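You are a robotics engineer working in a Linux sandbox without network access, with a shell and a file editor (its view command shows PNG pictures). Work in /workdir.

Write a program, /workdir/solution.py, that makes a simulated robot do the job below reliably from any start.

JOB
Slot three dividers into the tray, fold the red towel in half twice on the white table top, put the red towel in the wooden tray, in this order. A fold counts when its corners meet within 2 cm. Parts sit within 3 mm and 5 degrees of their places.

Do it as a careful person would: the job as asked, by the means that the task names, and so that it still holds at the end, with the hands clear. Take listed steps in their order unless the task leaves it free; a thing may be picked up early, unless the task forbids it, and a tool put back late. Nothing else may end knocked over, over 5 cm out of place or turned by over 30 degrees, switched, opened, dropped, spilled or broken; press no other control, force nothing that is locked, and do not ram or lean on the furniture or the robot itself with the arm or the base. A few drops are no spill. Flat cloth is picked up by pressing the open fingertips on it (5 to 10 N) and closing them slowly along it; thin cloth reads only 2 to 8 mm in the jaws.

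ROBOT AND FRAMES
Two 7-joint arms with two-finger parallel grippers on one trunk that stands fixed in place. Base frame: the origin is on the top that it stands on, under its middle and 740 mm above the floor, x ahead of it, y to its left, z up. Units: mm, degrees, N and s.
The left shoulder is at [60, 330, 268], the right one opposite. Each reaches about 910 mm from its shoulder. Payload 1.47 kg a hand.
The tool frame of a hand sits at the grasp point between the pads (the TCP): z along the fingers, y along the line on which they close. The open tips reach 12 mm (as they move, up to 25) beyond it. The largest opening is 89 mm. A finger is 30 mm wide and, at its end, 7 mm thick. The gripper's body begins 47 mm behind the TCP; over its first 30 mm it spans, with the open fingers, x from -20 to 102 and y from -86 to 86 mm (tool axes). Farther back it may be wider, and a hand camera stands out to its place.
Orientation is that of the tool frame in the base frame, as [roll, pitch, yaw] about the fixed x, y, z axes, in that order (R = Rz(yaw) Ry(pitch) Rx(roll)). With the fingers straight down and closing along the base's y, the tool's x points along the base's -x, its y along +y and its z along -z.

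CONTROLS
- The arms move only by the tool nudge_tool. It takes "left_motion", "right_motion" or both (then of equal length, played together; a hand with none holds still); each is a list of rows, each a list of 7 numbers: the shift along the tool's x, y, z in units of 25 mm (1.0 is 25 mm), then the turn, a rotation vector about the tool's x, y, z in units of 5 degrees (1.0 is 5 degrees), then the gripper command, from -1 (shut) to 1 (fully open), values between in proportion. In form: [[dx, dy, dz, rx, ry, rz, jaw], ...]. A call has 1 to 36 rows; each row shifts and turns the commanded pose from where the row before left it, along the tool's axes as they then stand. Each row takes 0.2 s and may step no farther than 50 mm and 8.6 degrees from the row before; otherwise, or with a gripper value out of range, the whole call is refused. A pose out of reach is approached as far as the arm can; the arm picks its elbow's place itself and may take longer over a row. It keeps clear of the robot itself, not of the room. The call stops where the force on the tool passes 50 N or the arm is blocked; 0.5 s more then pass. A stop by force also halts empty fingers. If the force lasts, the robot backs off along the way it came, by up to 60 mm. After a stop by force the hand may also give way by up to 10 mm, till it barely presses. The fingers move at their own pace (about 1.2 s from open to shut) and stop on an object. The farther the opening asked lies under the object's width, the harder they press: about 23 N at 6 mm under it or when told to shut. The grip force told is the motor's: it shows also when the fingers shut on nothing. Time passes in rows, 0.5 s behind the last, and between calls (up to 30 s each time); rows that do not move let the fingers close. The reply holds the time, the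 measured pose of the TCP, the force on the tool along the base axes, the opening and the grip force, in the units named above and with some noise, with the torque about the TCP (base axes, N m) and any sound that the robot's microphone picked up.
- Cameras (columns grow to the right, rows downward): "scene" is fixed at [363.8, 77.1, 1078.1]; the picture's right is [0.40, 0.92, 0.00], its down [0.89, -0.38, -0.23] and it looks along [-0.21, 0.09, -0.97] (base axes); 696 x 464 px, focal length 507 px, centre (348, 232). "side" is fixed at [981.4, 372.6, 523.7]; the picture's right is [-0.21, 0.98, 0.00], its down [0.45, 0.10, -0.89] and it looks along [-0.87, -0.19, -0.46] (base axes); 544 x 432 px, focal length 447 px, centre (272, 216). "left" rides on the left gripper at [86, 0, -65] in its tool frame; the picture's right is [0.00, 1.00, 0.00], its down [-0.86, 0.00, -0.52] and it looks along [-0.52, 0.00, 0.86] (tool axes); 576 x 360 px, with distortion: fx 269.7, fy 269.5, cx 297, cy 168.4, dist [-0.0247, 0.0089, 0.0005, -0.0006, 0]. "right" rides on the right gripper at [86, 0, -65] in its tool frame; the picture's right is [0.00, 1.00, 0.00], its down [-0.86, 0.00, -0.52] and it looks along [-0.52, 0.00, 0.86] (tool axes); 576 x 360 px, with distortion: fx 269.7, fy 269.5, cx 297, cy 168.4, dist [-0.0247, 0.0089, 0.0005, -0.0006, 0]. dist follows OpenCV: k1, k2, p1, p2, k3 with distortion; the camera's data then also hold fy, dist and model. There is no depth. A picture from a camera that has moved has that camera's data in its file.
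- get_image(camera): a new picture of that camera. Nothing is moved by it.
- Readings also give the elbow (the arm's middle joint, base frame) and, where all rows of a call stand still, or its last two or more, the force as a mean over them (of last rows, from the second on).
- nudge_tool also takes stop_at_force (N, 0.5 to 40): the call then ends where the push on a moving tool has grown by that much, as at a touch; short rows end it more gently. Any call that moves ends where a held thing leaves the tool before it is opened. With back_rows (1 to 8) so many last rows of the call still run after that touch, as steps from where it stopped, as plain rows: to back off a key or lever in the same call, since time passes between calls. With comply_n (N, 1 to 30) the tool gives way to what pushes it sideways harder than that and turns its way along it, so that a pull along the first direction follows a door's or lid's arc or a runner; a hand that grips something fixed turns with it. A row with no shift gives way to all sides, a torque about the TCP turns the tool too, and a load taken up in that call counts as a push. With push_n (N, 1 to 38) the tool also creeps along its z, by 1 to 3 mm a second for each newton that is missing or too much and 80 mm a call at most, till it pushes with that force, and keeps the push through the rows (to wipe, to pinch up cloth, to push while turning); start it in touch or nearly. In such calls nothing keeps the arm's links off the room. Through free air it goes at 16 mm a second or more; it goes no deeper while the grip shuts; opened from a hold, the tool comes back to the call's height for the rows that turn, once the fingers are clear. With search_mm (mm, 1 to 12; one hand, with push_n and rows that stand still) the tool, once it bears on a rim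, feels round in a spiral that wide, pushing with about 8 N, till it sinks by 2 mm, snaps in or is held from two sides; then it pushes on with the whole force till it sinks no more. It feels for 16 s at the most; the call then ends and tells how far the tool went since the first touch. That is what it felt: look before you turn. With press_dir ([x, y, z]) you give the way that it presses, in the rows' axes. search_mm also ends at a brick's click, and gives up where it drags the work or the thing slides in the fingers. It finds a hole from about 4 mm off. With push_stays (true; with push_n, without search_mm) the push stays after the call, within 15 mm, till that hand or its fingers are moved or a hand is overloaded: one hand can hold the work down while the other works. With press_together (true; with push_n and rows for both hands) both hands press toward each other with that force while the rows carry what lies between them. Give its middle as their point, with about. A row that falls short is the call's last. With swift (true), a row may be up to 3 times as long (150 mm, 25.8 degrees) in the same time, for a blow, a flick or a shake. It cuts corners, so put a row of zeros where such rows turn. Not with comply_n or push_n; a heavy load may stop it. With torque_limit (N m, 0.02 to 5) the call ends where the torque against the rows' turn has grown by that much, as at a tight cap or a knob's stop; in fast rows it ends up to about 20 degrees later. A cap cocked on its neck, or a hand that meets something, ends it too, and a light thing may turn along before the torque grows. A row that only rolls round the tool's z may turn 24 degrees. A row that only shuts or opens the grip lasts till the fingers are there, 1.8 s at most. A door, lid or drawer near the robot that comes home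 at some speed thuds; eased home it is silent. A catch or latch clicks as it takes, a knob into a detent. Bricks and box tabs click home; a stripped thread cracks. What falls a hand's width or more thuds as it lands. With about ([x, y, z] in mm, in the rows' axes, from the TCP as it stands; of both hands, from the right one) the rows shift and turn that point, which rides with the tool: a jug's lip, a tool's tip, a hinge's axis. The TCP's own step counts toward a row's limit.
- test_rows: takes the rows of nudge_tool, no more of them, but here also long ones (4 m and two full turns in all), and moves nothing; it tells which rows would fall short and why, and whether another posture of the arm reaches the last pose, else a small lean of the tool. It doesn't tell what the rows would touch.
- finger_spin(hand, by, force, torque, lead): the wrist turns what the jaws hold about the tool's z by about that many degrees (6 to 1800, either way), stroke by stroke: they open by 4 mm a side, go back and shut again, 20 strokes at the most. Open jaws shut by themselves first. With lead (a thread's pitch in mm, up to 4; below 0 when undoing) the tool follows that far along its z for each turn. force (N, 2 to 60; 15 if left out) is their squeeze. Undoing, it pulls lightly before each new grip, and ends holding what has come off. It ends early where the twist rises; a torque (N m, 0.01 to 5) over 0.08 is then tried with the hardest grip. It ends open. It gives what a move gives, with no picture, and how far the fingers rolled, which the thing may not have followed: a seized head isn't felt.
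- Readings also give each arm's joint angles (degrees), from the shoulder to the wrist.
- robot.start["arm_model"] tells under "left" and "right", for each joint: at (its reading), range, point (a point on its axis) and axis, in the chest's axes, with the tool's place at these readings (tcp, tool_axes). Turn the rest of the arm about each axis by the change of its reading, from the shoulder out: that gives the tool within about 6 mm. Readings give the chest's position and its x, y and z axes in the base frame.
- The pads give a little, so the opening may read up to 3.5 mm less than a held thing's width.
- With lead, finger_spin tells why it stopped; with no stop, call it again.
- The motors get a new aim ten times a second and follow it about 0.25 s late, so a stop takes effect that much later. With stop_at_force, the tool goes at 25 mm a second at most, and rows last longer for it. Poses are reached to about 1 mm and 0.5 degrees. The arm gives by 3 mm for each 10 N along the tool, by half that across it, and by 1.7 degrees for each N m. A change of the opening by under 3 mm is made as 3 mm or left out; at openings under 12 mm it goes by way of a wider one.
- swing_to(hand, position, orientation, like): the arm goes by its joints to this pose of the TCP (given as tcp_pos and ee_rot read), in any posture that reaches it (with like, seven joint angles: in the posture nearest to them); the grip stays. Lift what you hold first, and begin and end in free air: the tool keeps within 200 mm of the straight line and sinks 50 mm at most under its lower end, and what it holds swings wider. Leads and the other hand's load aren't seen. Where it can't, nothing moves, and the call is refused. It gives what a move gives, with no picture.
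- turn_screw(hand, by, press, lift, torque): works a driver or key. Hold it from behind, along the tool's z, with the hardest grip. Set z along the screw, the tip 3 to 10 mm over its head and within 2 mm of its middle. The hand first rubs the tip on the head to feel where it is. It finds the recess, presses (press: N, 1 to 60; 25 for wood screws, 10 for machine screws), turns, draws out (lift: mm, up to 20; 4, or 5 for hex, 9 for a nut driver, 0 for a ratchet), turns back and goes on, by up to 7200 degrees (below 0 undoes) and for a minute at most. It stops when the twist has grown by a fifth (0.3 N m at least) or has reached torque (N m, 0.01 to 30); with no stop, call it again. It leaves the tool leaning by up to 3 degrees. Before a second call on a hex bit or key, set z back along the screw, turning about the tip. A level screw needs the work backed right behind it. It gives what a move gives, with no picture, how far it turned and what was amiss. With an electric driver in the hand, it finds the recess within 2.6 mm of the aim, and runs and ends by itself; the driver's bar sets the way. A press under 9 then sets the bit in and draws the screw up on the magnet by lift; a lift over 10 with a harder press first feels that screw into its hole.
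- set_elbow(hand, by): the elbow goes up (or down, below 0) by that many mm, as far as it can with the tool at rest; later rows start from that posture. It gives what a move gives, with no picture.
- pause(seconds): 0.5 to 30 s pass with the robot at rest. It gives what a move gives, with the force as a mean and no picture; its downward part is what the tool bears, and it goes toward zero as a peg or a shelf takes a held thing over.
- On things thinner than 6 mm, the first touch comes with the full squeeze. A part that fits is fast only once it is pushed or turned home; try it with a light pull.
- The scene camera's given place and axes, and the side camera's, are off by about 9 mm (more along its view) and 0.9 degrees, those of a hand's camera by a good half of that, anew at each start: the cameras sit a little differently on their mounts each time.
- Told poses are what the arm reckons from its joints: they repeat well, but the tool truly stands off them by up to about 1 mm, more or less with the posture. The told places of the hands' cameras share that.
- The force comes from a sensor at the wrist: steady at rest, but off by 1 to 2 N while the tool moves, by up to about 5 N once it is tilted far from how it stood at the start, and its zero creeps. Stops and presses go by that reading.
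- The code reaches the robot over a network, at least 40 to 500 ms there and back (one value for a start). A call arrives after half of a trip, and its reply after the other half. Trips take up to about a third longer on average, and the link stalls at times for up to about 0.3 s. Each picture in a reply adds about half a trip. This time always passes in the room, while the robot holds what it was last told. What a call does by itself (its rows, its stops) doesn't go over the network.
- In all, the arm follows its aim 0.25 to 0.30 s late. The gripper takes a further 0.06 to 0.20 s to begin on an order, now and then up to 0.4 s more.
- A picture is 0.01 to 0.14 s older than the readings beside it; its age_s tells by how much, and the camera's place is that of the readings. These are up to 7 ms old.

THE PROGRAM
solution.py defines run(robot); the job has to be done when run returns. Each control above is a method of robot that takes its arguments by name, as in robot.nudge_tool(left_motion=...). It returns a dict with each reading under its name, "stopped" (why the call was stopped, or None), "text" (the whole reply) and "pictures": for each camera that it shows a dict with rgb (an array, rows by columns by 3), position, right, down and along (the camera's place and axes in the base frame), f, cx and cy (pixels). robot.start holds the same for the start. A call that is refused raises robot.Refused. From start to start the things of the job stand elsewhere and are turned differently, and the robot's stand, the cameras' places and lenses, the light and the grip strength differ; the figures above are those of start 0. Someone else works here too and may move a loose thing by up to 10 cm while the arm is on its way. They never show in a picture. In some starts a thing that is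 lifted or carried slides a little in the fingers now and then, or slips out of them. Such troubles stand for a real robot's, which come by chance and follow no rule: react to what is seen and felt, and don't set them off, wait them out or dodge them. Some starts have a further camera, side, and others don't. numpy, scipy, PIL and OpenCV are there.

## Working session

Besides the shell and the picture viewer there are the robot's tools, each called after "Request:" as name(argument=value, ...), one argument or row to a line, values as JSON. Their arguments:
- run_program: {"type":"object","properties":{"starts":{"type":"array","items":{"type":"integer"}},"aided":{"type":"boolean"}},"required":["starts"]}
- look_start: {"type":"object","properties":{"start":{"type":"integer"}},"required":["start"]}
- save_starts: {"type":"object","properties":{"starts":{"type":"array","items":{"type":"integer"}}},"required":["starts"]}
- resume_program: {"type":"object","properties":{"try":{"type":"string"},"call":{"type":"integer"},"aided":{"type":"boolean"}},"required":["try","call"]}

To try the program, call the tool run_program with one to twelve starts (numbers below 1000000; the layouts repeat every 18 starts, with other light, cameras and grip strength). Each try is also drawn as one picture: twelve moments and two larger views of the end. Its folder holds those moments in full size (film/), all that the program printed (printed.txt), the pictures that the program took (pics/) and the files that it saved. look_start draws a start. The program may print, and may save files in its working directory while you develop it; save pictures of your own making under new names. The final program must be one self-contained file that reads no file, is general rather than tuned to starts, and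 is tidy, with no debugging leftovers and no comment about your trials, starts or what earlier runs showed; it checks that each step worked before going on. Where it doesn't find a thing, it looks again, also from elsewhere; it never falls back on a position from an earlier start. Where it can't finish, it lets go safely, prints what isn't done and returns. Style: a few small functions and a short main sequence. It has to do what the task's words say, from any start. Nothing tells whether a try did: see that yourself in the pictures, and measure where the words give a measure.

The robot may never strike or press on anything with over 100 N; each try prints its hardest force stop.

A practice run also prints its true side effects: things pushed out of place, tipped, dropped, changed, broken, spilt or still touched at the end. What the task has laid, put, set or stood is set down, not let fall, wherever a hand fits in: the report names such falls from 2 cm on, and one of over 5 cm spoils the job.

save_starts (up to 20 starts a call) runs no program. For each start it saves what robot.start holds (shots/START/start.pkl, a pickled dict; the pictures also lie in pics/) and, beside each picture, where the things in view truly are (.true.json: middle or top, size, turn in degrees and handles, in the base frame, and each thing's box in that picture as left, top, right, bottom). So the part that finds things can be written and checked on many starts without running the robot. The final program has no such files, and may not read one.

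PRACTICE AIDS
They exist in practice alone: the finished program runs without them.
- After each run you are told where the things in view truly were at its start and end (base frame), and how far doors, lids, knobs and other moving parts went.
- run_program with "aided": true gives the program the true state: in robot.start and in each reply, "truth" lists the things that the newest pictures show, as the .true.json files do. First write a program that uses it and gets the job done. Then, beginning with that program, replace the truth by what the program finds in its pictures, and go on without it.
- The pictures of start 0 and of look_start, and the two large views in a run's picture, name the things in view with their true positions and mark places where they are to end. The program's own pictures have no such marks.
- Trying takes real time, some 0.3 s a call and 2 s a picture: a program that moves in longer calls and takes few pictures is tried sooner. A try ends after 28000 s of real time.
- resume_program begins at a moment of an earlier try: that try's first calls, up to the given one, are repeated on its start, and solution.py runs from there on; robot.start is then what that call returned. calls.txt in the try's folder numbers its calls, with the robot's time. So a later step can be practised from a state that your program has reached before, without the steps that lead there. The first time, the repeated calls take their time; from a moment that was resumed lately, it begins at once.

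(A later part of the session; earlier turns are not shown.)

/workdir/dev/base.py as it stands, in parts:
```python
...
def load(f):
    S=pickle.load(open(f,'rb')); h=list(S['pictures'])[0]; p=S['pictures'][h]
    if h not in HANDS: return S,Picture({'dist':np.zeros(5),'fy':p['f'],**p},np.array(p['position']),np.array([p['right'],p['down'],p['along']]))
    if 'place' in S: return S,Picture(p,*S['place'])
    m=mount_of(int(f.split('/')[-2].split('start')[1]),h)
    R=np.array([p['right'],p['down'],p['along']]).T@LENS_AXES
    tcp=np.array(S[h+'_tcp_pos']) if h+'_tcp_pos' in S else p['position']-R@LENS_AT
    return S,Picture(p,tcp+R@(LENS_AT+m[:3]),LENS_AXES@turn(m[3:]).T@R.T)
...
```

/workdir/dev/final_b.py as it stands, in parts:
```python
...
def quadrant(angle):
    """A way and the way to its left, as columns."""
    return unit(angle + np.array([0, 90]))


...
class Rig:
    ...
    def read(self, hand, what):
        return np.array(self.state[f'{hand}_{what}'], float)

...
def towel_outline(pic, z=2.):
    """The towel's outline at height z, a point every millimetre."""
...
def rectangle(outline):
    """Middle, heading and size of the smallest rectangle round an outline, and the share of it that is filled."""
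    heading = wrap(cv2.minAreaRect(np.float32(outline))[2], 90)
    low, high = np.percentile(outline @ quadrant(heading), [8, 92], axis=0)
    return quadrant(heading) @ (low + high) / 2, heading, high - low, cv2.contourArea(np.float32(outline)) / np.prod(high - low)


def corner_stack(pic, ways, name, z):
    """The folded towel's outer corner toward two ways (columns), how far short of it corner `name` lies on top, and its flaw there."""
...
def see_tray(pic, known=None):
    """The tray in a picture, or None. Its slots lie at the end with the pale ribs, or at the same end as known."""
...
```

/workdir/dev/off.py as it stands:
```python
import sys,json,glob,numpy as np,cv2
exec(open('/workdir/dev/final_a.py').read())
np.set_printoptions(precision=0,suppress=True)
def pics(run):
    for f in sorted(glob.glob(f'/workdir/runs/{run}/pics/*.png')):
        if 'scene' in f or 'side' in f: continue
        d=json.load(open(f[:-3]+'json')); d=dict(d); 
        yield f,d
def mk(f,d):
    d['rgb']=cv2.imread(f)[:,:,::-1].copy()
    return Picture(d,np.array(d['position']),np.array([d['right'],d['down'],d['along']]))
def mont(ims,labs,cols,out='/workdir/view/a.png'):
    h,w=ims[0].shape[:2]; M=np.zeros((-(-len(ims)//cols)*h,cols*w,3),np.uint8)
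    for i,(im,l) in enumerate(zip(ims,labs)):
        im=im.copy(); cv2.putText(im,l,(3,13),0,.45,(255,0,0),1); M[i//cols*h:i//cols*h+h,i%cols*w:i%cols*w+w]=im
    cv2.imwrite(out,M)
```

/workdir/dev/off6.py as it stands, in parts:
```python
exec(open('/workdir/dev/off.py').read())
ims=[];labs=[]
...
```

Request:
run_program(
  starts=[48,49,50,51,52,53,54,55,56,57,58,59],
  aided=false,
)

```text
start 48: the program ran to its end; ended at 1027 s after 587 calls; force stops 0; side effects: none; picture: runs/139_start48/film.png
truly, at the start (base frame, mm): tray divider middle [264.0, 251.0, 30.0], turned -23.0 degrees; tray divider middle [248.0, 214.0, 30.0], turned -23.0 degrees; tray divider middle [233.0, 177.0, 30.0], turned -23.0 degrees; red towel middle [256.0, -124.0, 19.0], its own corners [[168.0, -205.0, 1.0], [268.0, -232.0, 1.0], [390.0, -51.0, 1.0], [231.0, 59.0, 1.0]], 30% lying open; white table top top [300.0, -200.0, 0.0], turned -90.0 degrees; wooden tray top [125.0, -550.0, 6.0], turned -90.0 degrees; slotted block middle [248.0, 214.0, 11.0], turned -23.0 degrees
truly, at the end (base frame, mm): tray divider middle [256.0, -549.0, 30.0], turned -90.0 degrees; tray divider middle [291.0, -549.0, 30.0], turned -90.0 degrees; tray divider middle [327.0, -549.0, 30.0], turned 90.0 degrees; red towel middle [136.0, -546.0, 12.0], its own corners [[234.0, -626.0, 8.0], [233.0, -624.0, 15.0], [236.0, -618.0, 14.0], [233.0, -623.0, 7.0]], 23% lying open; white table top top [300.0, -200.0, 0.0], turned -90.0 degrees; wooden tray top [126.0, -550.0, 6.0], turned -90.0 degrees; wooden tray middle [178.0, -549.0, 20.0], turned -90.0 degrees
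646 s: beginning again with the towel (the corners of the first fold did not meet).

start 49: the program ran to its end; ended at 1470 s after 824 calls; force stops 0; side effects: none; picture: runs/139_start49/film.png
truly, at the start (base frame, mm): tray divider middle [318.0, -179.0, 30.0], turned -177.0 degrees; tray divider middle [315.0, -139.0, 30.0], turned -177.0 degrees; tray divider middle [313.0, -99.0, 30.0], turned -177.0 degrees; red towel middle [181.0, 156.0, 20.0], its own corners [[283.0, 217.0, 1.0], [200.0, 269.0, 1.0], [53.0, 121.0, 1.0], [138.0, 0.0, 1.0]], 26% lying open; white table top top [100.0, 200.0, 0.0], turned 90.0 degrees; wooden tray top [274.0, 550.0, 6.0], turned 90.0 degrees; wooden tray middle [222.0, 550.0, 20.0], turned 90.0 degrees; slotted block middle [315.0, -139.0, 11.0], turned -177.0 degrees
truly, at the end (base frame, mm): tray divider middle [144.0, 550.0, 30.0], turned -90.0 degrees; tray divider middle [109.0, 551.0, 30.0], turned -90.0 degrees; tray divider middle [74.0, 549.0, 30.0], turned -90.0 degrees; red towel middle [326.0, 13.0, 20.0], its own corners [[318.0, 173.0, 5.0], [318.0, 107.0, 32.0], [298.0, -10.0, 1.0], [340.0, -86.0, 24.0]], 29% lying open; white table top top [100.0, 200.0, 0.0], turned 90.0 degrees; wooden tray top [274.0, 550.0, 6.0], turned 90.0 degrees; wooden tray middle [222.0, 550.0, 20.0], turned 90.0 degrees
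518 s: beginning again with the towel (its corners did not meet).
764 s: beginning again with the towel (the corners of the first fold did not meet).
Not done: folding the towel and putting it in the tray (a short edge was not caught in time).

start 50: the program ran to its end; ended at 1683 s after 881 calls; force stops 0; side effects: none; picture: runs/139_start50/film.png
truly, at the start (base frame, mm): tray divider middle [76.0, 220.0, 30.0], turned 23.0 degrees; tray divider middle [92.0, 183.0, 30.0], turned 23.0 degrees; tray divider middle [107.0, 146.0, 30.0], turned 23.0 degrees; red towel middle [225.0, -77.0, 20.0], its own corners [[122.0, -147.0, 1.0], [220.0, -180.0, 4.0], [356.0, -34.0, 1.0], [181.0, 56.0, 1.0]], 29% lying open; white table top top [300.0, -200.0, 0.0], turned -90.0 degrees; wooden tray top [126.0, -550.0, 6.0], turned -90.0 degrees; wooden tray middle [178.0, -550.0, 20.0], turned -90.0 degrees
truly, at the end (base frame, mm): tray divider middle [245.0, -548.0, 30.0], turned -89.0 degrees; tray divider middle [280.0, -548.0, 30.0], turned -89.0 degrees; tray divider middle [315.0, -547.0, 30.0], turned -90.0 degrees; red towel middle [315.0, -149.0, 4.0], its own corners [[401.0, 16.0, 1.0], [414.0, -299.0, 12.0], [427.0, -301.0, 13.0], [386.0, -14.0, 3.0]], 48% lying open; white table top top [300.0, -200.0, 0.0], turned -90.0 degrees; wooden tray top [114.0, -549.0, 6.0], turned -89.0 degrees; wooden tray middle [167.0, -549.0, 20.0], turned -89.0 degrees
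224 s: looking over the dividers again (a divider was missed by the other hand).
713 s: beginning again with the towel (its corners did not meet).
Not done: folding the towel and putting it in the tray (the corners of the first fold did not meet).

start 51: the program ran to its end; ended at 1263 s after 661 calls; force stops 0; side effects: none; picture: runs/139_start51/film.png
truly, at the start (base frame, mm): tray divider middle [133.0, 173.0, 30.0], turned 22.0 degrees; tray divider middle [148.0, 136.0, 30.0], turned 22.0 degrees; tray divider middle [163.0, 99.0, 30.0], turned 22.0 degrees; red towel middle [183.0, -121.0, 21.0], its own corners [[96.0, -210.0, 1.0], [177.0, -236.0, 2.0], [313.0, -33.0, 1.0], [109.0, 19.0, 1.0]], 31% lying open; white table top top [300.0, -200.0, 0.0], turned -90.0 degrees; wooden tray top [126.0, -550.0, 6.0], turned -90.0 degrees; wooden tray middle [178.0, -550.0, 20.0], turned -90.0 degrees
truly, at the end (base frame, mm): tray divider middle [375.0, -654.0, 30.0], turned -105.0 degrees; tray divider middle [410.0, -663.0, 30.0], turned -105.0 degrees; tray divider middle [444.0, -672.0, 30.0], turned -105.0 degrees; red towel middle [245.0, -616.0, 13.0], its own corners [[307.0, -721.0, 7.0], [312.0, -718.0, 10.0], [296.0, -709.0, 25.0], [315.0, -710.0, 7.0]], 24% lying open; white table top top [300.0, -200.0, 0.0], turned -90.0 degrees; wooden tray top [250.0, -622.0, 6.0], turned -105.0 degrees; wooden tray middle [300.0, -635.0, 20.0], turned -105.0 degrees
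54 s: looking over the dividers again (a divider slid in the fingers).
95 s: looking over the dividers again (a divider slid in the fingers).
205 s: looking over the dividers again (a divider slid in the fingers).
794 s: beginning again with the towel (the folds came undone).

start 52: the program ran to its end; ended at 666 s after 321 calls; force stops 0; side effects: none; picture: runs/139_start52/film.png
truly, at the start (base frame, mm): tray divider middle [202.0, 131.0, 30.0], turned -27.0 degrees; tray divider middle [184.0, 96.0, 30.0], turned -27.0 degrees; tray divider middle [166.0, 60.0, 30.0], turned -27.0 degrees; red towel middle [237.0, -160.0, 19.0], its own corners [[176.0, -231.0, 1.0], [275.0, -259.0, 1.0], [335.0, -42.0, 1.0], [170.0, -8.0, 1.0]], 27% lying open; white table top top [300.0, -250.0, 0.0], turned -90.0 degrees; wooden tray top [125.0, -600.0, 6.0], turned -90.0 degrees; wooden tray middle [178.0, -600.0, 20.0], turned -90.0 degrees; slotted block middle [184.0, 96.0, 11.0], turned -27.0 degrees
truly, at the end (base frame, mm): tray divider middle [255.0, -599.0, 30.0], turned 90.0 degrees; tray divider middle [326.0, -600.0, 30.0], turned 90.0 degrees; tray divider middle [291.0, -599.0, 30.0], turned 90.0 degrees; red towel middle [137.0, -599.0, 13.0], its own corners [[226.0, -681.0, 9.0], [229.0, -682.0, 15.0], [236.0, -670.0, 20.0], [224.0, -679.0, 7.0]], 24% lying open; white table top top [300.0, -250.0, 0.0], turned -90.0 degrees; wooden tray top [125.0, -600.0, 6.0], turned -90.0 degrees; wooden tray middle [178.0, -600.0, 20.0], turned -90.0 degrees
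132 s: looking over the dividers again (a divider was missed).

start 53: the program ran to its end; ended at 1596 s after 839 calls; force stops 0; side effects: none; picture: runs/139_start53/film.png
truly, at the start (base frame, mm): tray divider middle [301.0, -268.0, 30.0], turned 165.0 degrees; tray divider middle [312.0, -229.0, 30.0], turned 165.0 degrees; tray divider middle [322.0, -190.0, 30.0], turned 165.0 degrees; red towel middle [182.0, 146.0, 20.0], its own corners [[288.0, 192.0, 1.0], [175.0, 245.0, 1.0], [37.0, 114.0, 1.0], [213.0, 84.0, 42.0]], 26% lying open; white table top top [100.0, 200.0, 0.0], turned 90.0 degrees; wooden tray top [274.0, 550.0, 6.0], turned 90.0 degrees; slotted block middle [312.0, -229.0, 11.0], turned 165.0 degrees; wooden tray middle [222.0, 550.0, 20.0], turned 90.0 degrees
truly, at the end (base frame, mm): tray divider middle [145.0, 548.0, 30.0], turned -90.0 degrees; tray divider middle [110.0, 548.0, 30.0], turned -90.0 degrees; tray divider middle [74.0, 549.0, 30.0], turned -90.0 degrees; red towel middle [268.0, 542.0, 13.0], its own corners [[361.0, 622.0, 13.0], [363.0, 628.0, 21.0], [365.0, 619.0, 17.0], [363.0, 617.0, 7.0]], 25% lying open; white table top top [100.0, 200.0, 0.0], turned 90.0 degrees; wooden tray top [275.0, 549.0, 6.0], turned 90.0 degrees; wooden tray middle [222.0, 549.0, 20.0], turned 90.0 degrees
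667 s: beginning again with the towel (its corners did not meet).

start 54: the program ran to its end; ended at 757 s after 417 calls; force stops 0; side effects: none; picture: runs/139_start54/film.png
truly, at the start (base frame, mm): tray divider middle [280.0, -180.0, 30.0], turned 178.0 degrees; tray divider middle [281.0, -140.0, 30.0], turned 178.0 degrees; tray divider middle [282.0, -100.0, 30.0], turned 178.0 degrees; red towel middle [234.0, 113.0, 22.0], its own corners [[336.0, 174.0, 1.0], [249.0, 229.0, 1.0], [83.0, 60.0, 1.0], [291.0, 15.0, 1.0]], 28% lying open; white table top top [100.0, 200.0, 0.0], turned 90.0 degrees; wooden tray top [274.0, 550.0, 6.0], turned 90.0 degrees; wooden tray middle [222.0, 550.0, 20.0], turned 90.0 degrees; slotted block middle [281.0, -140.0, 11.0], turned 178.0 degrees
truly, at the end (base frame, mm): tray divider middle [145.0, 549.0, 30.0], turned -90.0 degrees; tray divider middle [110.0, 550.0, 30.0], turned -90.0 degrees; tray divider middle [74.0, 549.0, 30.0], turned -90.0 degrees; red towel middle [261.0, 548.0, 17.0], its own corners [[341.0, 623.0, 9.0], [342.0, 631.0, 7.0], [345.0, 622.0, 15.0], [340.0, 624.0, 7.0]], 20% lying open; white table top top [100.0, 200.0, 0.0], turned 90.0 degrees; wooden tray top [275.0, 550.0, 6.0], turned 90.0 degrees; wooden tray middle [222.0, 550.0, 20.0], turned 90.0 degrees
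111 s: looking over the dividers again (a divider was missed).

start 55: the program ran to its end; ended at 643 s after 359 calls; force stops 0; side effects: none; picture: runs/139_start55/film.png
truly, at the start (base frame, mm): tray divider middle [252.0, 208.0, 30.0], turned -15.0 degrees; tray divider middle [242.0, 169.0, 30.0], turned -15.0 degrees; tray divider middle [232.0, 130.0, 30.0], turned -15.0 degrees; red towel middle [175.0, -136.0, 20.0], its own corners [[95.0, -208.0, 1.0], [210.0, -229.0, 1.0], [315.0, -55.0, 1.0], [97.0, 13.0, 1.0]], 31% lying open; white table top top [300.0, -200.0, 0.0], turned -90.0 degrees; wooden tray top [126.0, -550.0, 6.0], turned -90.0 degrees; wooden tray middle [178.0, -550.0, 20.0], turned -90.0 degrees; slotted block middle [242.0, 169.0, 11.0], turned -15.0 degrees
truly, at the end (base frame, mm): tray divider middle [256.0, -549.0, 30.0], turned -90.0 degrees; tray divider middle [291.0, -550.0, 30.0], turned -90.0 degrees; tray divider middle [326.0, -550.0, 30.0], turned -90.0 degrees; red towel middle [131.0, -548.0, 13.0], its own corners [[224.0, -630.0, 8.0], [229.0, -630.0, 15.0], [227.0, -623.0, 17.0], [226.0, -620.0, 7.0]], 25% lying open; white table top top [300.0, -200.0, 0.0], turned -90.0 degrees; wooden tray top [126.0, -550.0, 6.0], turned -90.0 degrees; wooden tray middle [178.0, -550.0, 20.0], turned -90.0 degrees

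start 56: the program ran to its end; ended at 595 s after 296 calls; force stops 0; side effects: none; picture: runs/139_start56/film.png
truly, at the start (base frame, mm): tray divider middle [136.0, 160.0, 30.0], turned 22.0 degrees; tray divider middle [151.0, 123.0, 30.0], turned 22.0 degrees; tray divider middle [167.0, 86.0, 30.0], turned 22.0 degrees; red towel middle [188.0, -98.0, 20.0], its own corners [[94.0, -147.0, 5.0], [196.0, -199.0, 1.0], [335.0, -49.0, 1.0], [130.0, -23.0, 3.0]], 25% lying open; white table top top [300.0, -200.0, 0.0], turned -90.0 degrees; wooden tray top [125.0, -550.0, 6.0], turned -90.0 degrees; wooden tray middle [178.0, -550.0, 20.0], turned -90.0 degrees; slotted block middle [151.0, 123.0, 11.0], turned 22.0 degrees
truly, at the end (base frame, mm): tray divider middle [256.0, -549.0, 30.0], turned -90.0 degrees; tray divider middle [291.0, -549.0, 30.0], turned -90.0 degrees; tray divider middle [327.0, -549.0, 30.0], turned -90.0 degrees; red towel middle [130.0, -550.0, 11.0], its own corners [[225.0, -635.0, 8.0], [229.0, -633.0, 19.0], [228.0, -622.0, 20.0], [227.0, -626.0, 7.0]], 26% lying open; white table top top [300.0, -200.0, 0.0], turned -90.0 degrees; wooden tray top [126.0, -550.0, 6.0], turned -90.0 degrees; wooden tray middle [178.0, -550.0, 20.0], turned -90.0 degrees

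start 57: the program ran to its end; ended at 834 s after 415 calls; force stops 0; side effects: none; picture: runs/139_start57/film.png
truly, at the start (base frame, mm): tray divider middle [258.0, -259.0, 30.0], turned 168.0 degrees; tray divider middle [267.0, -220.0, 30.0], turned 168.0 degrees; tray divider middle [275.0, -181.0, 30.0], turned 168.0 degrees; red towel middle [214.0, 59.0, 20.0], its own corners [[311.0, 133.0, 1.0], [210.0, 167.0, 1.0], [68.0, -6.0, 1.0], [228.0, -105.0, 1.0]], 30% lying open; white table top top [100.0, 200.0, 0.0], turned 90.0 degrees; wooden tray top [274.0, 550.0, 6.0], turned 90.0 degrees; slotted block middle [267.0, -220.0, 11.0], turned 168.0 degrees; wooden tray middle [222.0, 550.0, 20.0], turned 90.0 degrees
truly, at the end (base frame, mm): tray divider middle [144.0, 551.0, 30.0], turned -90.0 degrees; tray divider middle [109.0, 550.0, 30.0], turned -90.0 degrees; tray divider middle [73.0, 550.0, 30.0], turned -90.0 degrees; red towel middle [280.0, 547.0, 18.0], its own corners [[363.0, 621.0, 8.0], [371.0, 626.0, 13.0], [372.0, 616.0, 13.0], [365.0, 618.0, 7.0]], 22% lying open; white table top top [100.0, 200.0, 0.0], turned 90.0 degrees; wooden tray top [274.0, 550.0, 6.0], turned 90.0 degrees; wooden tray middle [222.0, 550.0, 20.0], turned 90.0 degrees

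start 58: the program ran to its end; ended at 1423 s after 720 calls; force stops 0; side effects: none; picture: runs/139_start58/film.png
truly, at the start (base frame, mm): tray divider middle [161.0, 178.0, 30.0], turned -3.0 degrees; tray divider middle [159.0, 138.0, 30.0], turned -3.0 degrees; tray divider middle [157.0, 98.0, 30.0], turned -3.0 degrees; red towel middle [282.0, -118.0, 19.0], its own corners [[170.0, -180.0, 14.0], [279.0, -217.0, 1.0], [411.0, -76.0, 1.0], [257.0, 4.0, 1.0]], 23% lying open; white table top top [300.0, -200.0, 0.0], turned -90.0 degrees; wooden tray top [125.0, -550.0, 6.0], turned -90.0 degrees; wooden tray middle [178.0, -550.0, 20.0], turned -90.0 degrees; slotted block middle [159.0, 138.0, 11.0], turned -3.0 degrees
truly, at the end (base frame, mm): tray divider middle [256.0, -550.0, 30.0], turned -90.0 degrees; tray divider middle [291.0, -550.0, 30.0], turned -90.0 degrees; tray divider middle [327.0, -550.0, 30.0], turned -90.0 degrees; red towel middle [122.0, -548.0, 18.0], its own corners [[200.0, -624.0, 9.0], [204.0, -625.0, 15.0], [204.0, -618.0, 18.0], [200.0, -620.0, 7.0]], 19% lying open; white table top top [300.0, -200.0, 0.0], turned -90.0 degrees; wooden tray top [126.0, -550.0, 6.0], turned -90.0 degrees; wooden tray middle [178.0, -550.0, 20.0], turned -90.0 degrees
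131 s: looking over the dividers again (a divider slid in the fingers).
803 s: beginning again with the towel (the first fold was not true).

start 59: the program ran to its end; ended at 1706 s after 873 calls; force stops 0; side effects: none; picture: runs/139_start59/film.png
truly, at the start (base frame, mm): tray divider middle [172.0, 185.0, 30.0], turned 5.0 degrees; tray divider middle [175.0, 145.0, 30.0], turned 5.0 degrees; tray divider middle [179.0, 105.0, 30.0], turned 5.0 degrees; red towel middle [281.0, -111.0, 21.0], its own corners [[197.0, -195.0, 1.0], [283.0, -211.0, 1.0], [407.0, -25.0, 1.0], [284.0, 44.0, 1.0]], 25% lying open; white table top top [300.0, -200.0, 0.0], turned -90.0 degrees; wooden tray top [126.0, -550.0, 6.0], turned -90.0 degrees; wooden tray middle [178.0, -550.0, 20.0], turned -90.0 degrees
truly, at the end (base frame, mm): tray divider middle [256.0, -549.0, 30.0], turned -90.0 degrees; tray divider middle [290.0, -549.0, 30.0], turned -90.0 degrees; tray divider middle [326.0, -549.0, 30.0], turned -90.0 degrees; red towel middle [361.0, -140.0, 12.0], its own corners [[446.0, -220.0, 4.0], [443.0, -196.0, 20.0], [432.0, -206.0, 16.0], [422.0, -200.0, 1.0]], 20% lying open; white table top top [300.0, -200.0, 0.0], turned -90.0 degrees; wooden tray top [125.0, -550.0, 6.0], turned -90.0 degrees; wooden tray middle [178.0, -550.0, 20.0], turned -90.0 degrees
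38 s: looking over the dividers again (a divider was missed).
648 s: beginning again with the towel (its corners did not meet in the tray).
966 s: beginning again with the towel (the towel slipped or was out of reach).
1273 s: beginning again with the towel (the corners of the first fold did not meet).
Not done: folding the towel and putting it in the tray (the folds came undone).
```

```bash
cd /workdir; python - <<'EOF'
import numpy as np
R={48:[[234,-626,8],[233,-624,15],[236,-618,14],[233,-623,7]],51:[[307,-721,7],[312,-718,10],[296,-709,25],[315,-710,7]],52:[[226,-681,9],[229,-682,15],[236,-670,20],[224,-679,7]],53:[[361,622,13],[363,628,21],[365,619,17],[363,617,7]],54:[[341,623,9],[342,631,7],[345,622,15],[340,624,7]],55:[[224,-630,8],[229,-630,15],[227,-623,17],[226,-620,7]],56:[[225,-635,8],[229,-633,19],[228,-622,20],[227,-626,7]],57:[[363,621,8],[371,626,13],[372,616,13],[365,618,7]],58:[[200,-624,9],[204,-625,15],[204,-618,18],[200,-620,7]]}
for s,C in R.items():
    C=np.array(C,float);D=C[:,None]-C;print(s,np.linalg.norm(D,axis=2).max().round(1),np.linalg.norm(D[...,:2],axis=2).max().round(1))
EOF
python - <<'EOF'
exec(open('/workdir/dev/off.py').read().replace('final_a','final_b'))
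ims=[];labs=[]
for s in range(48,60):
    f,d=list(pics(f'139_start{s}'))[-1]
    ims.append(cv2.resize(cv2.imread(f),(480,300),interpolation=cv2.INTER_AREA)); labs.append(f'{s} '+f.split('/')[-1])
mont(ims,labs,4)
EOF
```

```text
48 10.2 8.2
51 26.2 19.0
52 19.8 15.0
53 17.8 11.0
54 12.4 9.5
55 13.2 10.4
56 17.9 13.3
57 11.7 10.3
58 11.9 7.2
```

View /workdir/view/a.png

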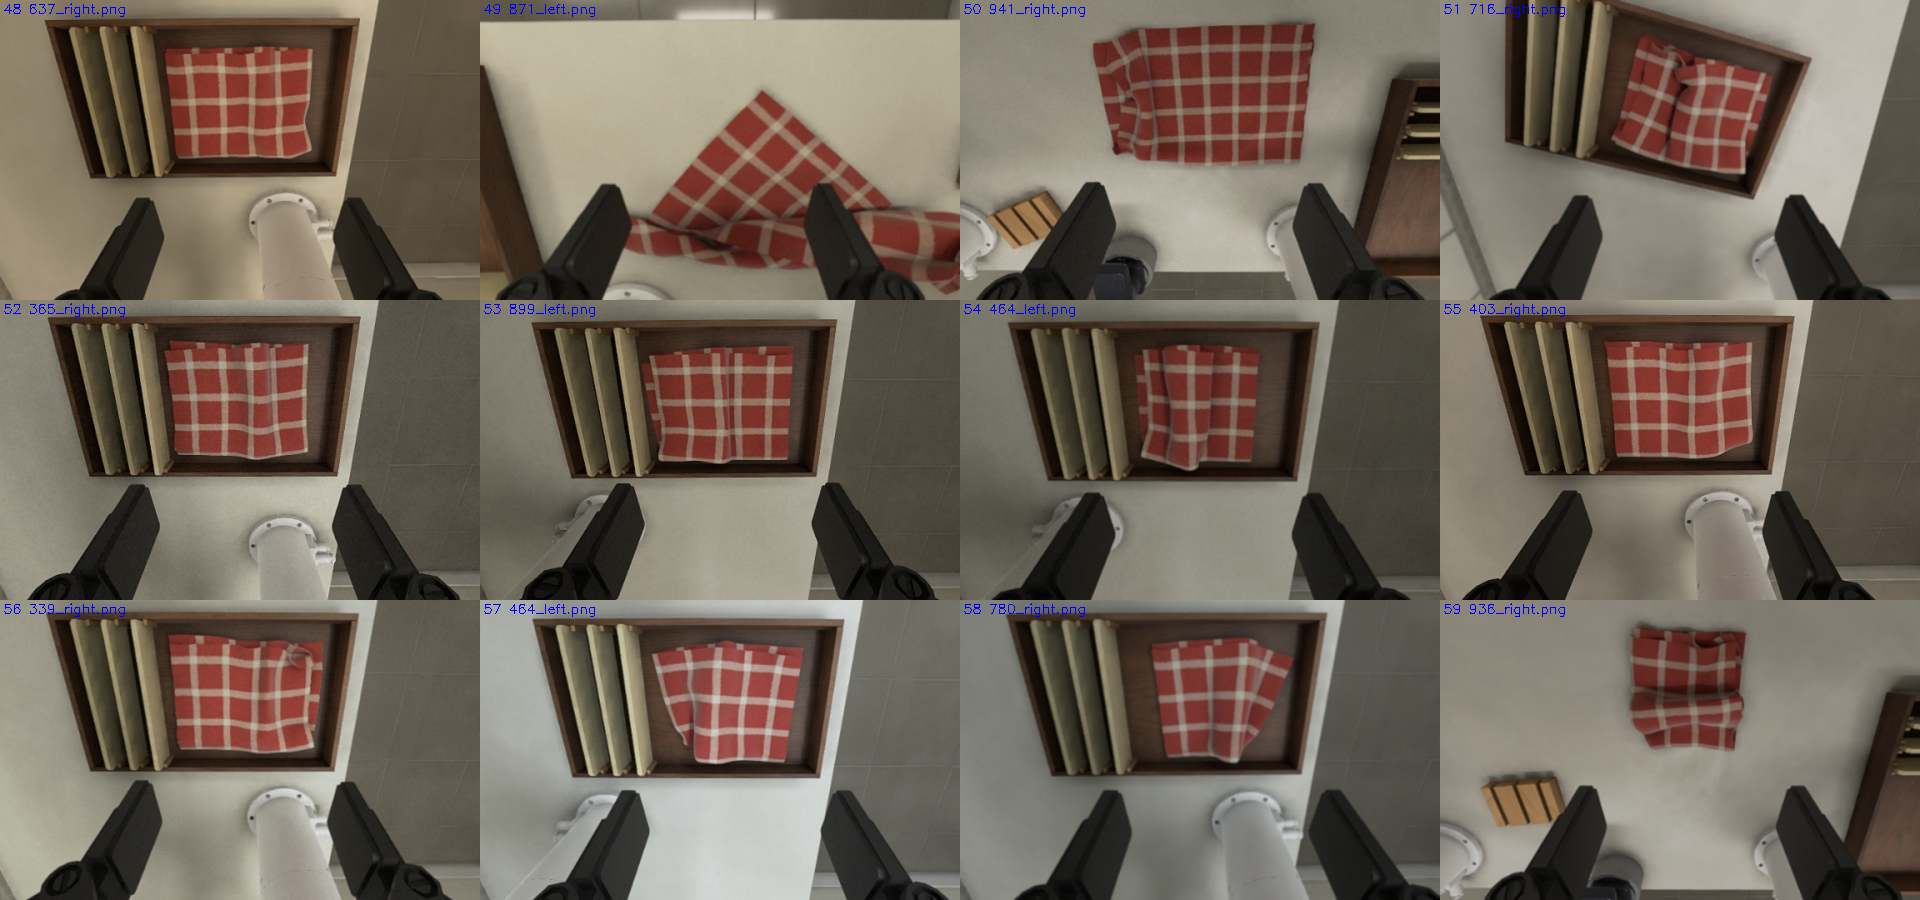

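View /workdir/runs/139_start51/film.png

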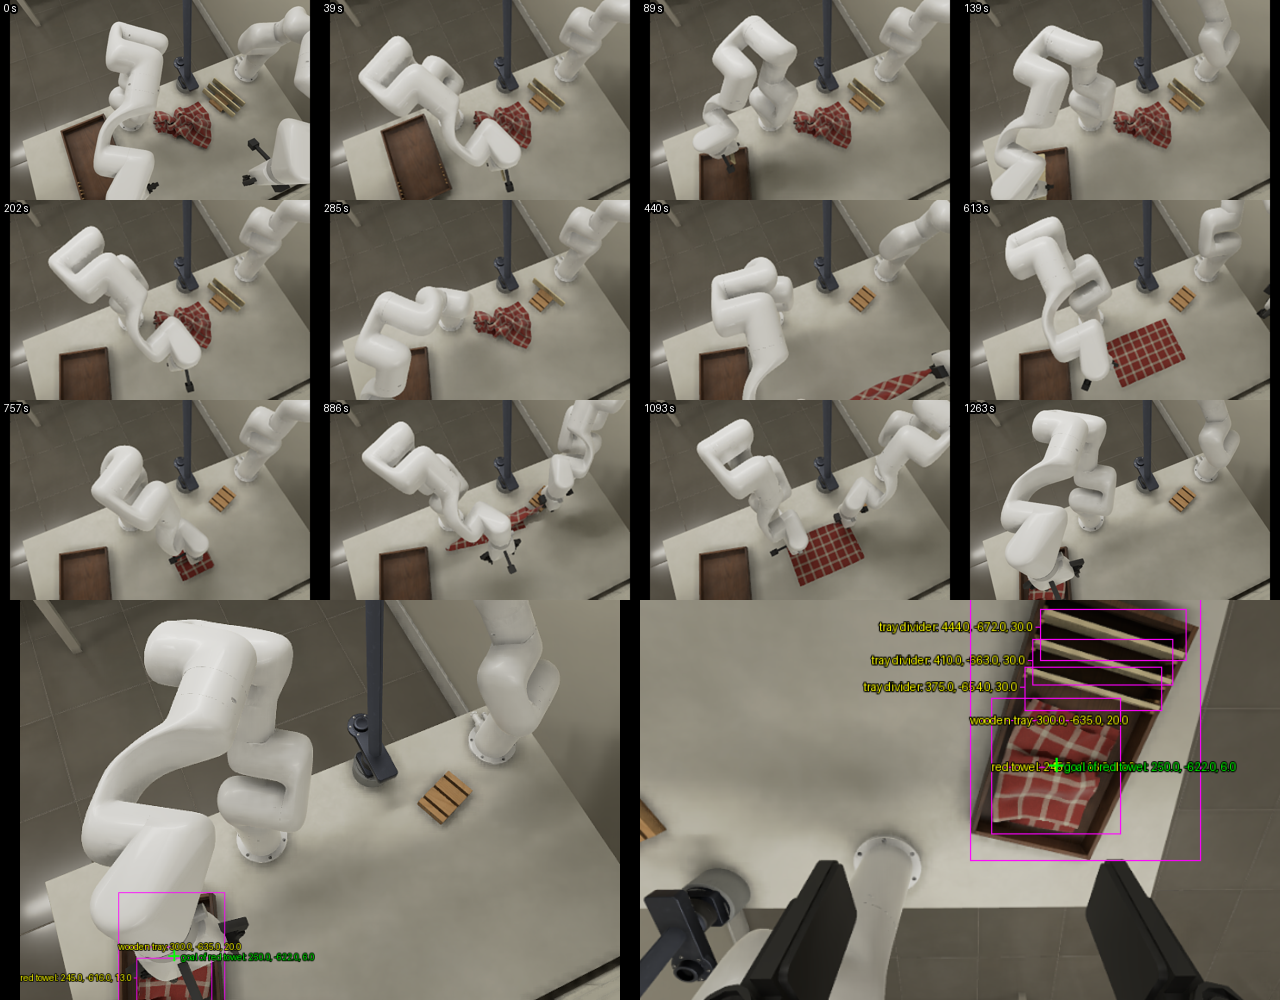

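```bash
cd /workdir; cat > dev/off7.py <<'EOF'
exec(open('/workdir/dev/off.py').read().replace('final_a','final_b'))
np.set_printoptions(precision=1,suppress=True)
T={36:38,38:27,39:19,40:27,41:42,43:13,44:47,47:16,48:10,51:26,52:20,53:18,54:12,55:13,56:18,57:12,58:12}
for s,sp in T.items():
    side=1 if s%18 in (0,3,8,9,10,13,17) else -1
    f,d=list(pics(f'{134 if s<48 else 139}_start{s}'))[-1]
    pic=mk(f,d); c,h,sz,fl=rectangle(towel_outline(pic,12))
    r=min([(corner_stack(pic,quadrant(h)*[1,side],n,15),n) for n in (0,2)],key=lambda r:r[0][2])
    hump=45; misfit=np.abs(sz-[207-hump/2,160])/[14+hump/2,10]
    print(s,'spread',sp,'top',r[1],'size',sz,'fill %.3f'%fl,'short',r[0][1],'%.1f'%np.linalg.norm(r[0][1]),'flaw %.2f'%r[0][2],'misfit',misfit)
last=None
for f,d in pics('139_start51'):
    n=int(f.split('/')[-1].split('_')[0])
    if n>200: break
    if d['position'][1]<-330:
        try: t=see_tray(mk(f,d))
        except Exception as e: t=None
        if t: print(f.split('/')[-1],d.get('t'),t.middle,round(float(t.heading),1))
EOF
timeout 100 python dev/off7.py; head -60 runs/139_start51/calls.txt | tr '\n' ';'
```

```text
36 spread 38 top 0 size [194.  165.6] fill 0.917 short [11.2  9.7] 14.8 flaw 0.42 misfit [0.3 0.6]
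38 spread 27 top 0 size [194. 162.] fill 0.963 short [ 2.6 12.1] 12.4 flaw 0.93 misfit [0.3 0.2]
39 spread 19 top 2 size [202.  159.2] fill 0.959 short [ 2.3 11.9] 12.1 flaw 0.39 misfit [0.5 0.1]
40 spread 27 top 0 size [197.3 166. ] fill 0.960 short [3.4 5.8] 6.7 flaw 0.47 misfit [0.3 0.6]
41 spread 42 top 2 size [195.6 164. ] fill 0.963 short [ 0.5 15. ] 15.0 flaw 0.43 misfit [0.3 0.4]
43 spread 13 top 2 size [154.4 164. ] fill 0.926 short [ 3.  10.5] 10.9 flaw 0.49 misfit [0.8 0.4]
44 spread 47 top 0 size [194.5 160.7] fill 0.966 short [16.5 -3. ] 16.8 flaw 1.77 misfit [0.3 0.1]
47 spread 16 top 2 size [233.3 329.7] fill 0.758 short [-3.5 14.9] 15.3 flaw 0.97 misfit [ 1.3 17. ]
48 spread 10 top 2 size [197.  158.4] fill 0.987 short [ 0.4 12. ] 12.0 flaw 0.36 misfit [0.3 0.2]
51 spread 26 top 0 size [198.9 160.3] fill 0.965 short [ 9.1 -2.7] 9.5 flaw 1.25 misfit [0.4 0. ]
52 spread 20 top 2 size [192.3 160.4] fill 0.978 short [ 3.4 11.9] 12.4 flaw 0.43 misfit [0.2 0. ]
53 spread 18 top 2 size [206.  161.5] fill 0.961 short [-1.1 12. ] 12.1 flaw 0.34 misfit [0.6 0.1]
54 spread 12 top 2 size [170.2 165.7] fill 0.969 short [ 3.  10.5] 10.9 flaw 1.00 misfit [0.4 0.6]
55 spread 13 top 2 size [198.9 161.5] fill 0.965 short [3. 9.] 9.5 flaw 0.41 misfit [0.4 0.1]
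56 spread 18 top 2 size [209.3 158.3] fill 0.966 short [ 2.  13.4] 13.6 flaw 0.40 misfit [0.7 0.2]
57 spread 12 top 2 size [187.6 166.2] fill 0.916 short [-0.1 13.6] 13.6 flaw 0.46 misfit [0.1 0.6]
58 spread 12 top 2 size [179.  162.8] fill 0.892 short [ 3.  10.5] 10.9 flaw 0.38 misfit [0.1 0.3]
002_right.png None [ 173.3 -546.8] -0.1
009_right.png None [ 172.8 -546.6] -0.0
012_right.png None [ 180.2 -547.9] -0.1
015_right.png None [ 180.1 -547.8] -0.0
032_right.png None [ 179.8 -548.2] -0.0
040_right.png None [ 201.3 -487.8] 90.4
042_right.png None [ 244.9 -526.1] 107.1
044_right.png None [ 357.7 -600.5] -2.0
055_right.png None [ 302.  -633.5] -14.9
057_right.png None [ 304.1 -633.6] -14.9
063_right.png None [ 299.3 -633.9] 165.3
072_right.png None [ 304.  -634.7] -14.9
082_right.png None [ 303.7 -633.8] -14.9
084_right.png None [ 299.1 -633.8] -14.9
086_right.png None [ 299.9 -633.1] 165.6
089_right.png None [ 298.7 -634.1] -14.6
133_right.png None [ 304.2 -634.8] -14.9
142_right.png None [ 301.3 -633.3] -14.9
145_right.png None [ 296.8 -633.8] 165.3
153_right.png None [ 301.9 -634.4] -14.9
162_right.png None [ 301.9 -633.5] -14.8
176_right.png None [ 302.6 -634.6] -14.8
185_right.png None [ 302.  -633.6] -14.9
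199_right.png None [ 302.4 -634.7] -14.8
1 4.4 s swing_to;2 4.5 s get_image;3 7.6 s swing_to;4 7.7 s get_image;5 8.9 s swing_to;6 9.0 s get_image;7 10.3 s swing_to;8 10.4 s get_image;9 13.0 s swing_to;10 13.2 s get_image;11 16.3 s swing_to;12 17.7 s swing_to;13 17.8 s get_image;14 21.5 s swing_to;15 23.3 s swing_to;16 23.4 s get_image;17 25.7 s swing_to;18 25.9 s get_image;19 27.6 s swing_to;20 29.7 s nudge_tool;21 32.0 s nudge_tool;22 33.4 s nudge_tool;23 35.7 s nudge_tool;24 39.0 s nudge_tool;25 41.5 s swing_to;26 41.6 s get_image;27 43.2 s nudge_tool;28 44.1 s nudge_tool;29 47.1 s nudge_tool;30 48.4 s nudge_tool;31 49.5 s swing_to;32 49.7 s get_image;33 51.9 s swing_to;34 52.0 s get_image;35 53.5 s swing_to;36 53.6 s get_image;37 54.9 s nudge_tool;38 59.1 s swing_to;39 64.8 s nudge_tool;40 66.1 s nudge_tool;41 67.7 s nudge_tool;42 69.6 s nudge_tool;43 72.9 s swing_to;44 73.0 s get_image;45 75.0 s swing_to;46 75.0 s get_image;47 78.0 s swing_to;48 78.1 s get_image;49 83.1 s swing_to;50 83.2 s get_image;51 84.8 s swing_to;52 85.9 s nudge_tool;53 87.8 s nudge_tool;54 89.3 s nudge_tool;55 91.4 s nudge_tool;56 95.0 s swing_to;57 95.2 s get_image;58 96.3 s nudge_tool;59 99.3 s swing_to;60 107.3 s nudge_tool;
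```

```bash
cd /workdir; cat > dev/off8.py <<'EOF'
exec(open('/workdir/dev/off.py').read().replace('final_a','final_b'))
np.set_printoptions(precision=1,suppress=True)
fs=[f'/workdir/runs/139_start51/pics/{n}_right.png' for n in ('032','040','042','044','055','063')]
for f in fs:
    d=json.load(open(f[:-3]+'json')); print(f[-13:],np.array(d['position']))
mont([cv2.imread(f) for f in fs],[f[-13:] for f in fs],3)
for run in sorted(glob.glob('/workdir/runs/139_*')):
    run=run.split('/')[-1]; s=int(run.split('start')[1])
    side=1 if s%18 in (0,3,8,9,10,13,17) else -1
    for f,d in pics(run):
        p=d['position']
        if abs(p[0]-380)<6 and abs(p[2]-360)<9 and abs(p[1]-150*side)<8:
            pic=mk(f,d)
            o=towel_outline(pic,3); c,h,sz,fl=rectangle(o)
            ways=quadrant(h)*[1,side]
            res=[(top,corner_stack(pic,ways,(top+2)%4,4),corner_stack(pic,ways*[1,-1],3-top,4)) for top in (0,2)]
            top,n,fa=min(res,key=lambda r:r[1][2]+r[2][2]+(np.linalg.norm(r[1][1])+np.linalg.norm(r[2][1]))/30)
            gap=[np.linalg.norm(o-x[0],axis=1).min() for x in (n,fa)]
            print(s,'AB'[side<0],f.split('/')[-1][:4],'top',top,'near',n[1],round(n[2],2),'far',fa[1],round(fa[2],2),'gap',np.array(gap),sz,round(fl,3))
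EOF
timeout 100 python dev/off8.py; grep -n -A32 'def see_tray' solution.py
```

```text
032_right.png [ 325.7 -654.8  278.4]
040_right.png [ 325.9 -655.7  278.8]
042_right.png [ 384.8 -672.   278.4]
044_right.png [ 440.1 -691.1  277.8]
055_right.png [ 290.3 -611.8  330. ]
063_right.png [ 200.9 -541.2  259.5]
48 B 421_ top 0 near [10.6 -0.8] 0.47 far [6. 9.] 0.34 gap [8.7 2.1] [208.  324.9] 0.972
48 B 546_ top 2 near [0.  1.5] 0.28 far [-0.1  1.5] 0.44 gap [3.5 2.1] [217.7 321.8] 0.982
49 A 266_ top 0 near [0. 0.] 0.51 far [0. 0.] 0.41 gap [1.6 1.7] [204.7 318.6] 0.988
49 A 462_ top 0 near [16.6 -0.3] 0.37 far [-1.7 18.2] 0.4 gap [17.3  2.7] [205.1 326.2] 0.968
50 B 349_ top 2 near [-1.5  3. ] 0.35 far [0.3 7.5] 0.45 gap [3.3 6. ] [219. 325.] 0.988
50 B 941_ top 0 near [1.5 4.5] 0.51 far [1.4 9.4] 1.69 gap [1.8 4.8] [210.3 319.7] 0.965
51 B 367_ top 2 near [0.  1.5] 0.43 far [1.3 4.5] 0.46 gap [3.8 3.3] [214.5 323.8] 0.986
51 B 636_ top 2 near [1.5 0.1] 0.47 far [0. 6.] 0.54 gap [2.4 5.4] [217.4 322.4] 0.984
52 B 282_ top 2 near [0.  1.5] 0.31 far [0.  4.5] 0.47 gap [3.  3.5] [218.9 322.9] 0.989
53 A 325_ top 2 near [ 1.6 -1.4] 0.31 far [-1.4  3.1] 0.48 gap [1.1 2.7] [210.4 320.4] 0.989
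53 A 809_ top 2 near [0.  1.5] 0.3 far [-1.3  4.5] 0.43 gap [0.6 4.3] [211.  320.2] 0.988
54 A 330_ top 2 near [0. 3.] 0.32 far [0. 0.] 0.45 gap [1.2 1.2] [214.  323.5] 0.988
55 B 285_ top 2 near [0. 0.] 0.29 far [0. 3.] 0.38 gap [2.3 2.3] [217.4 320.5] 0.988
56 B 255_ top 2 near [-1.5  3. ] 0.35 far [0. 3.] 0.41 gap [4.6 3.1] [215.  316.2] 0.983
57 A 344_ top 2 near [1.4 1.6] 0.33 far [0.  1.5] 0.43 gap [3.  1.1] [211.9 321. ] 0.989
58 B 457_ top 0 near [ 3.1 -1.4] 0.56 far [ 0. 12.] 0.42 gap [6.9 5.7] [205.5 329.1] 0.969
58 B 676_ top 2 near [0. 0.] 0.38 far [0.  1.5] 0.57 gap [1.8 2.4] [218. 323.] 0.983
59 B 292_ top 2 near [0.  1.5] 0.38 far [0.  4.5] 0.43 gap [2.2 4.3] [216.1 318.1] 0.985
59 B 719_ top 0 near [6.  0.2] 0.39 far [ 5.6 10.7] 0.45 gap [9.5 2.6] [204.2 326.1] 0.983
59 B 854_ top 2 near [0. 3.] 0.39 far [0.  4.5] 0.51 gap [1.1 6.6] [216.6 318.9] 0.987
582:def see_tray(pic, known=None):
583-    """The tray in a picture, or None. Its slots lie at the end with the pale ribs, or at the same end as known."""
584-    spot = known.middle if known else pic.hit([[297, 168]], 40)[0, :2]
585-    contrast, middle, heading, _ = best_patch(pic, pic.brown, 40, spot, 380 if known else 520, [(376, 216)])
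586-    if contrast < .4:
587-        return None
588-    outline = along(outline_of(pic, TRAY, np.r_[middle, 20], turn([0, 0, heading])), 3)
589-
590-    def model(q):
591-        return pic.project(np.r_[q[:2], 20] + outline @ turn([0, 0, q[2]]).T)
592-
593-    q, _ = fit_edges([(-cv2.blur(pic.brown, (3, 3)), model)], np.r_[middle, heading], (14, 5), .05, .1)
594-    q, _ = fit_edges([(pic.unbrown, model)], q, (6, 3, 1.5), .05, .03)
595-    if known:
596-        return Tray(q[:2], heading_near(q[2], known.heading))
597-    ribs = grid(np.arange(66, 160, 2), [-95, -92, 92, 95])
598-    lights = [pick(pic.colour[0], pic.project(lifted(q[:2] + ribs @ quadrant(q[2] + end).T, 38))) for end in (0, 180)]
599-    ripples = [np.nan_to_num(np.diff(light, axis=0)).std() for light in lights]
600-    return Tray(q[:2], q[2] + 180 * np.argmax(ripples))
601-
602-
603-def fit_divider(pics, middle, axes, reaches, prior, shine=0.):
604-    """Refine a divider's place on its outline; `prior` holds back its shift, its turn and how much thicker it may look.
605-
606-    `shine` lets brightness count beside colour, for a dark background.
607-    """
608-    def model(pic):
609-        outline = along(outline_of(pic, DIVIDER, middle, axes), 3, 5)
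610-        return lambda q: pic.project(middle + (q[:3] + outline * [1, 1 + q[6] / 6, 1] @ turn(q[3:6]).T) @ axes.T)
611-
612-    images = [-np.minimum(pic.pale, 1 if not shine else .7) - shine * pic.gray / np.percentile(pic.gray, 90) for pic in pics]
613-    for reach in reaches:
614-        q, share = fit_edges(list(zip(images, map(model, pics))), np.zeros(7), [reach], np.array(prior), .08)
```

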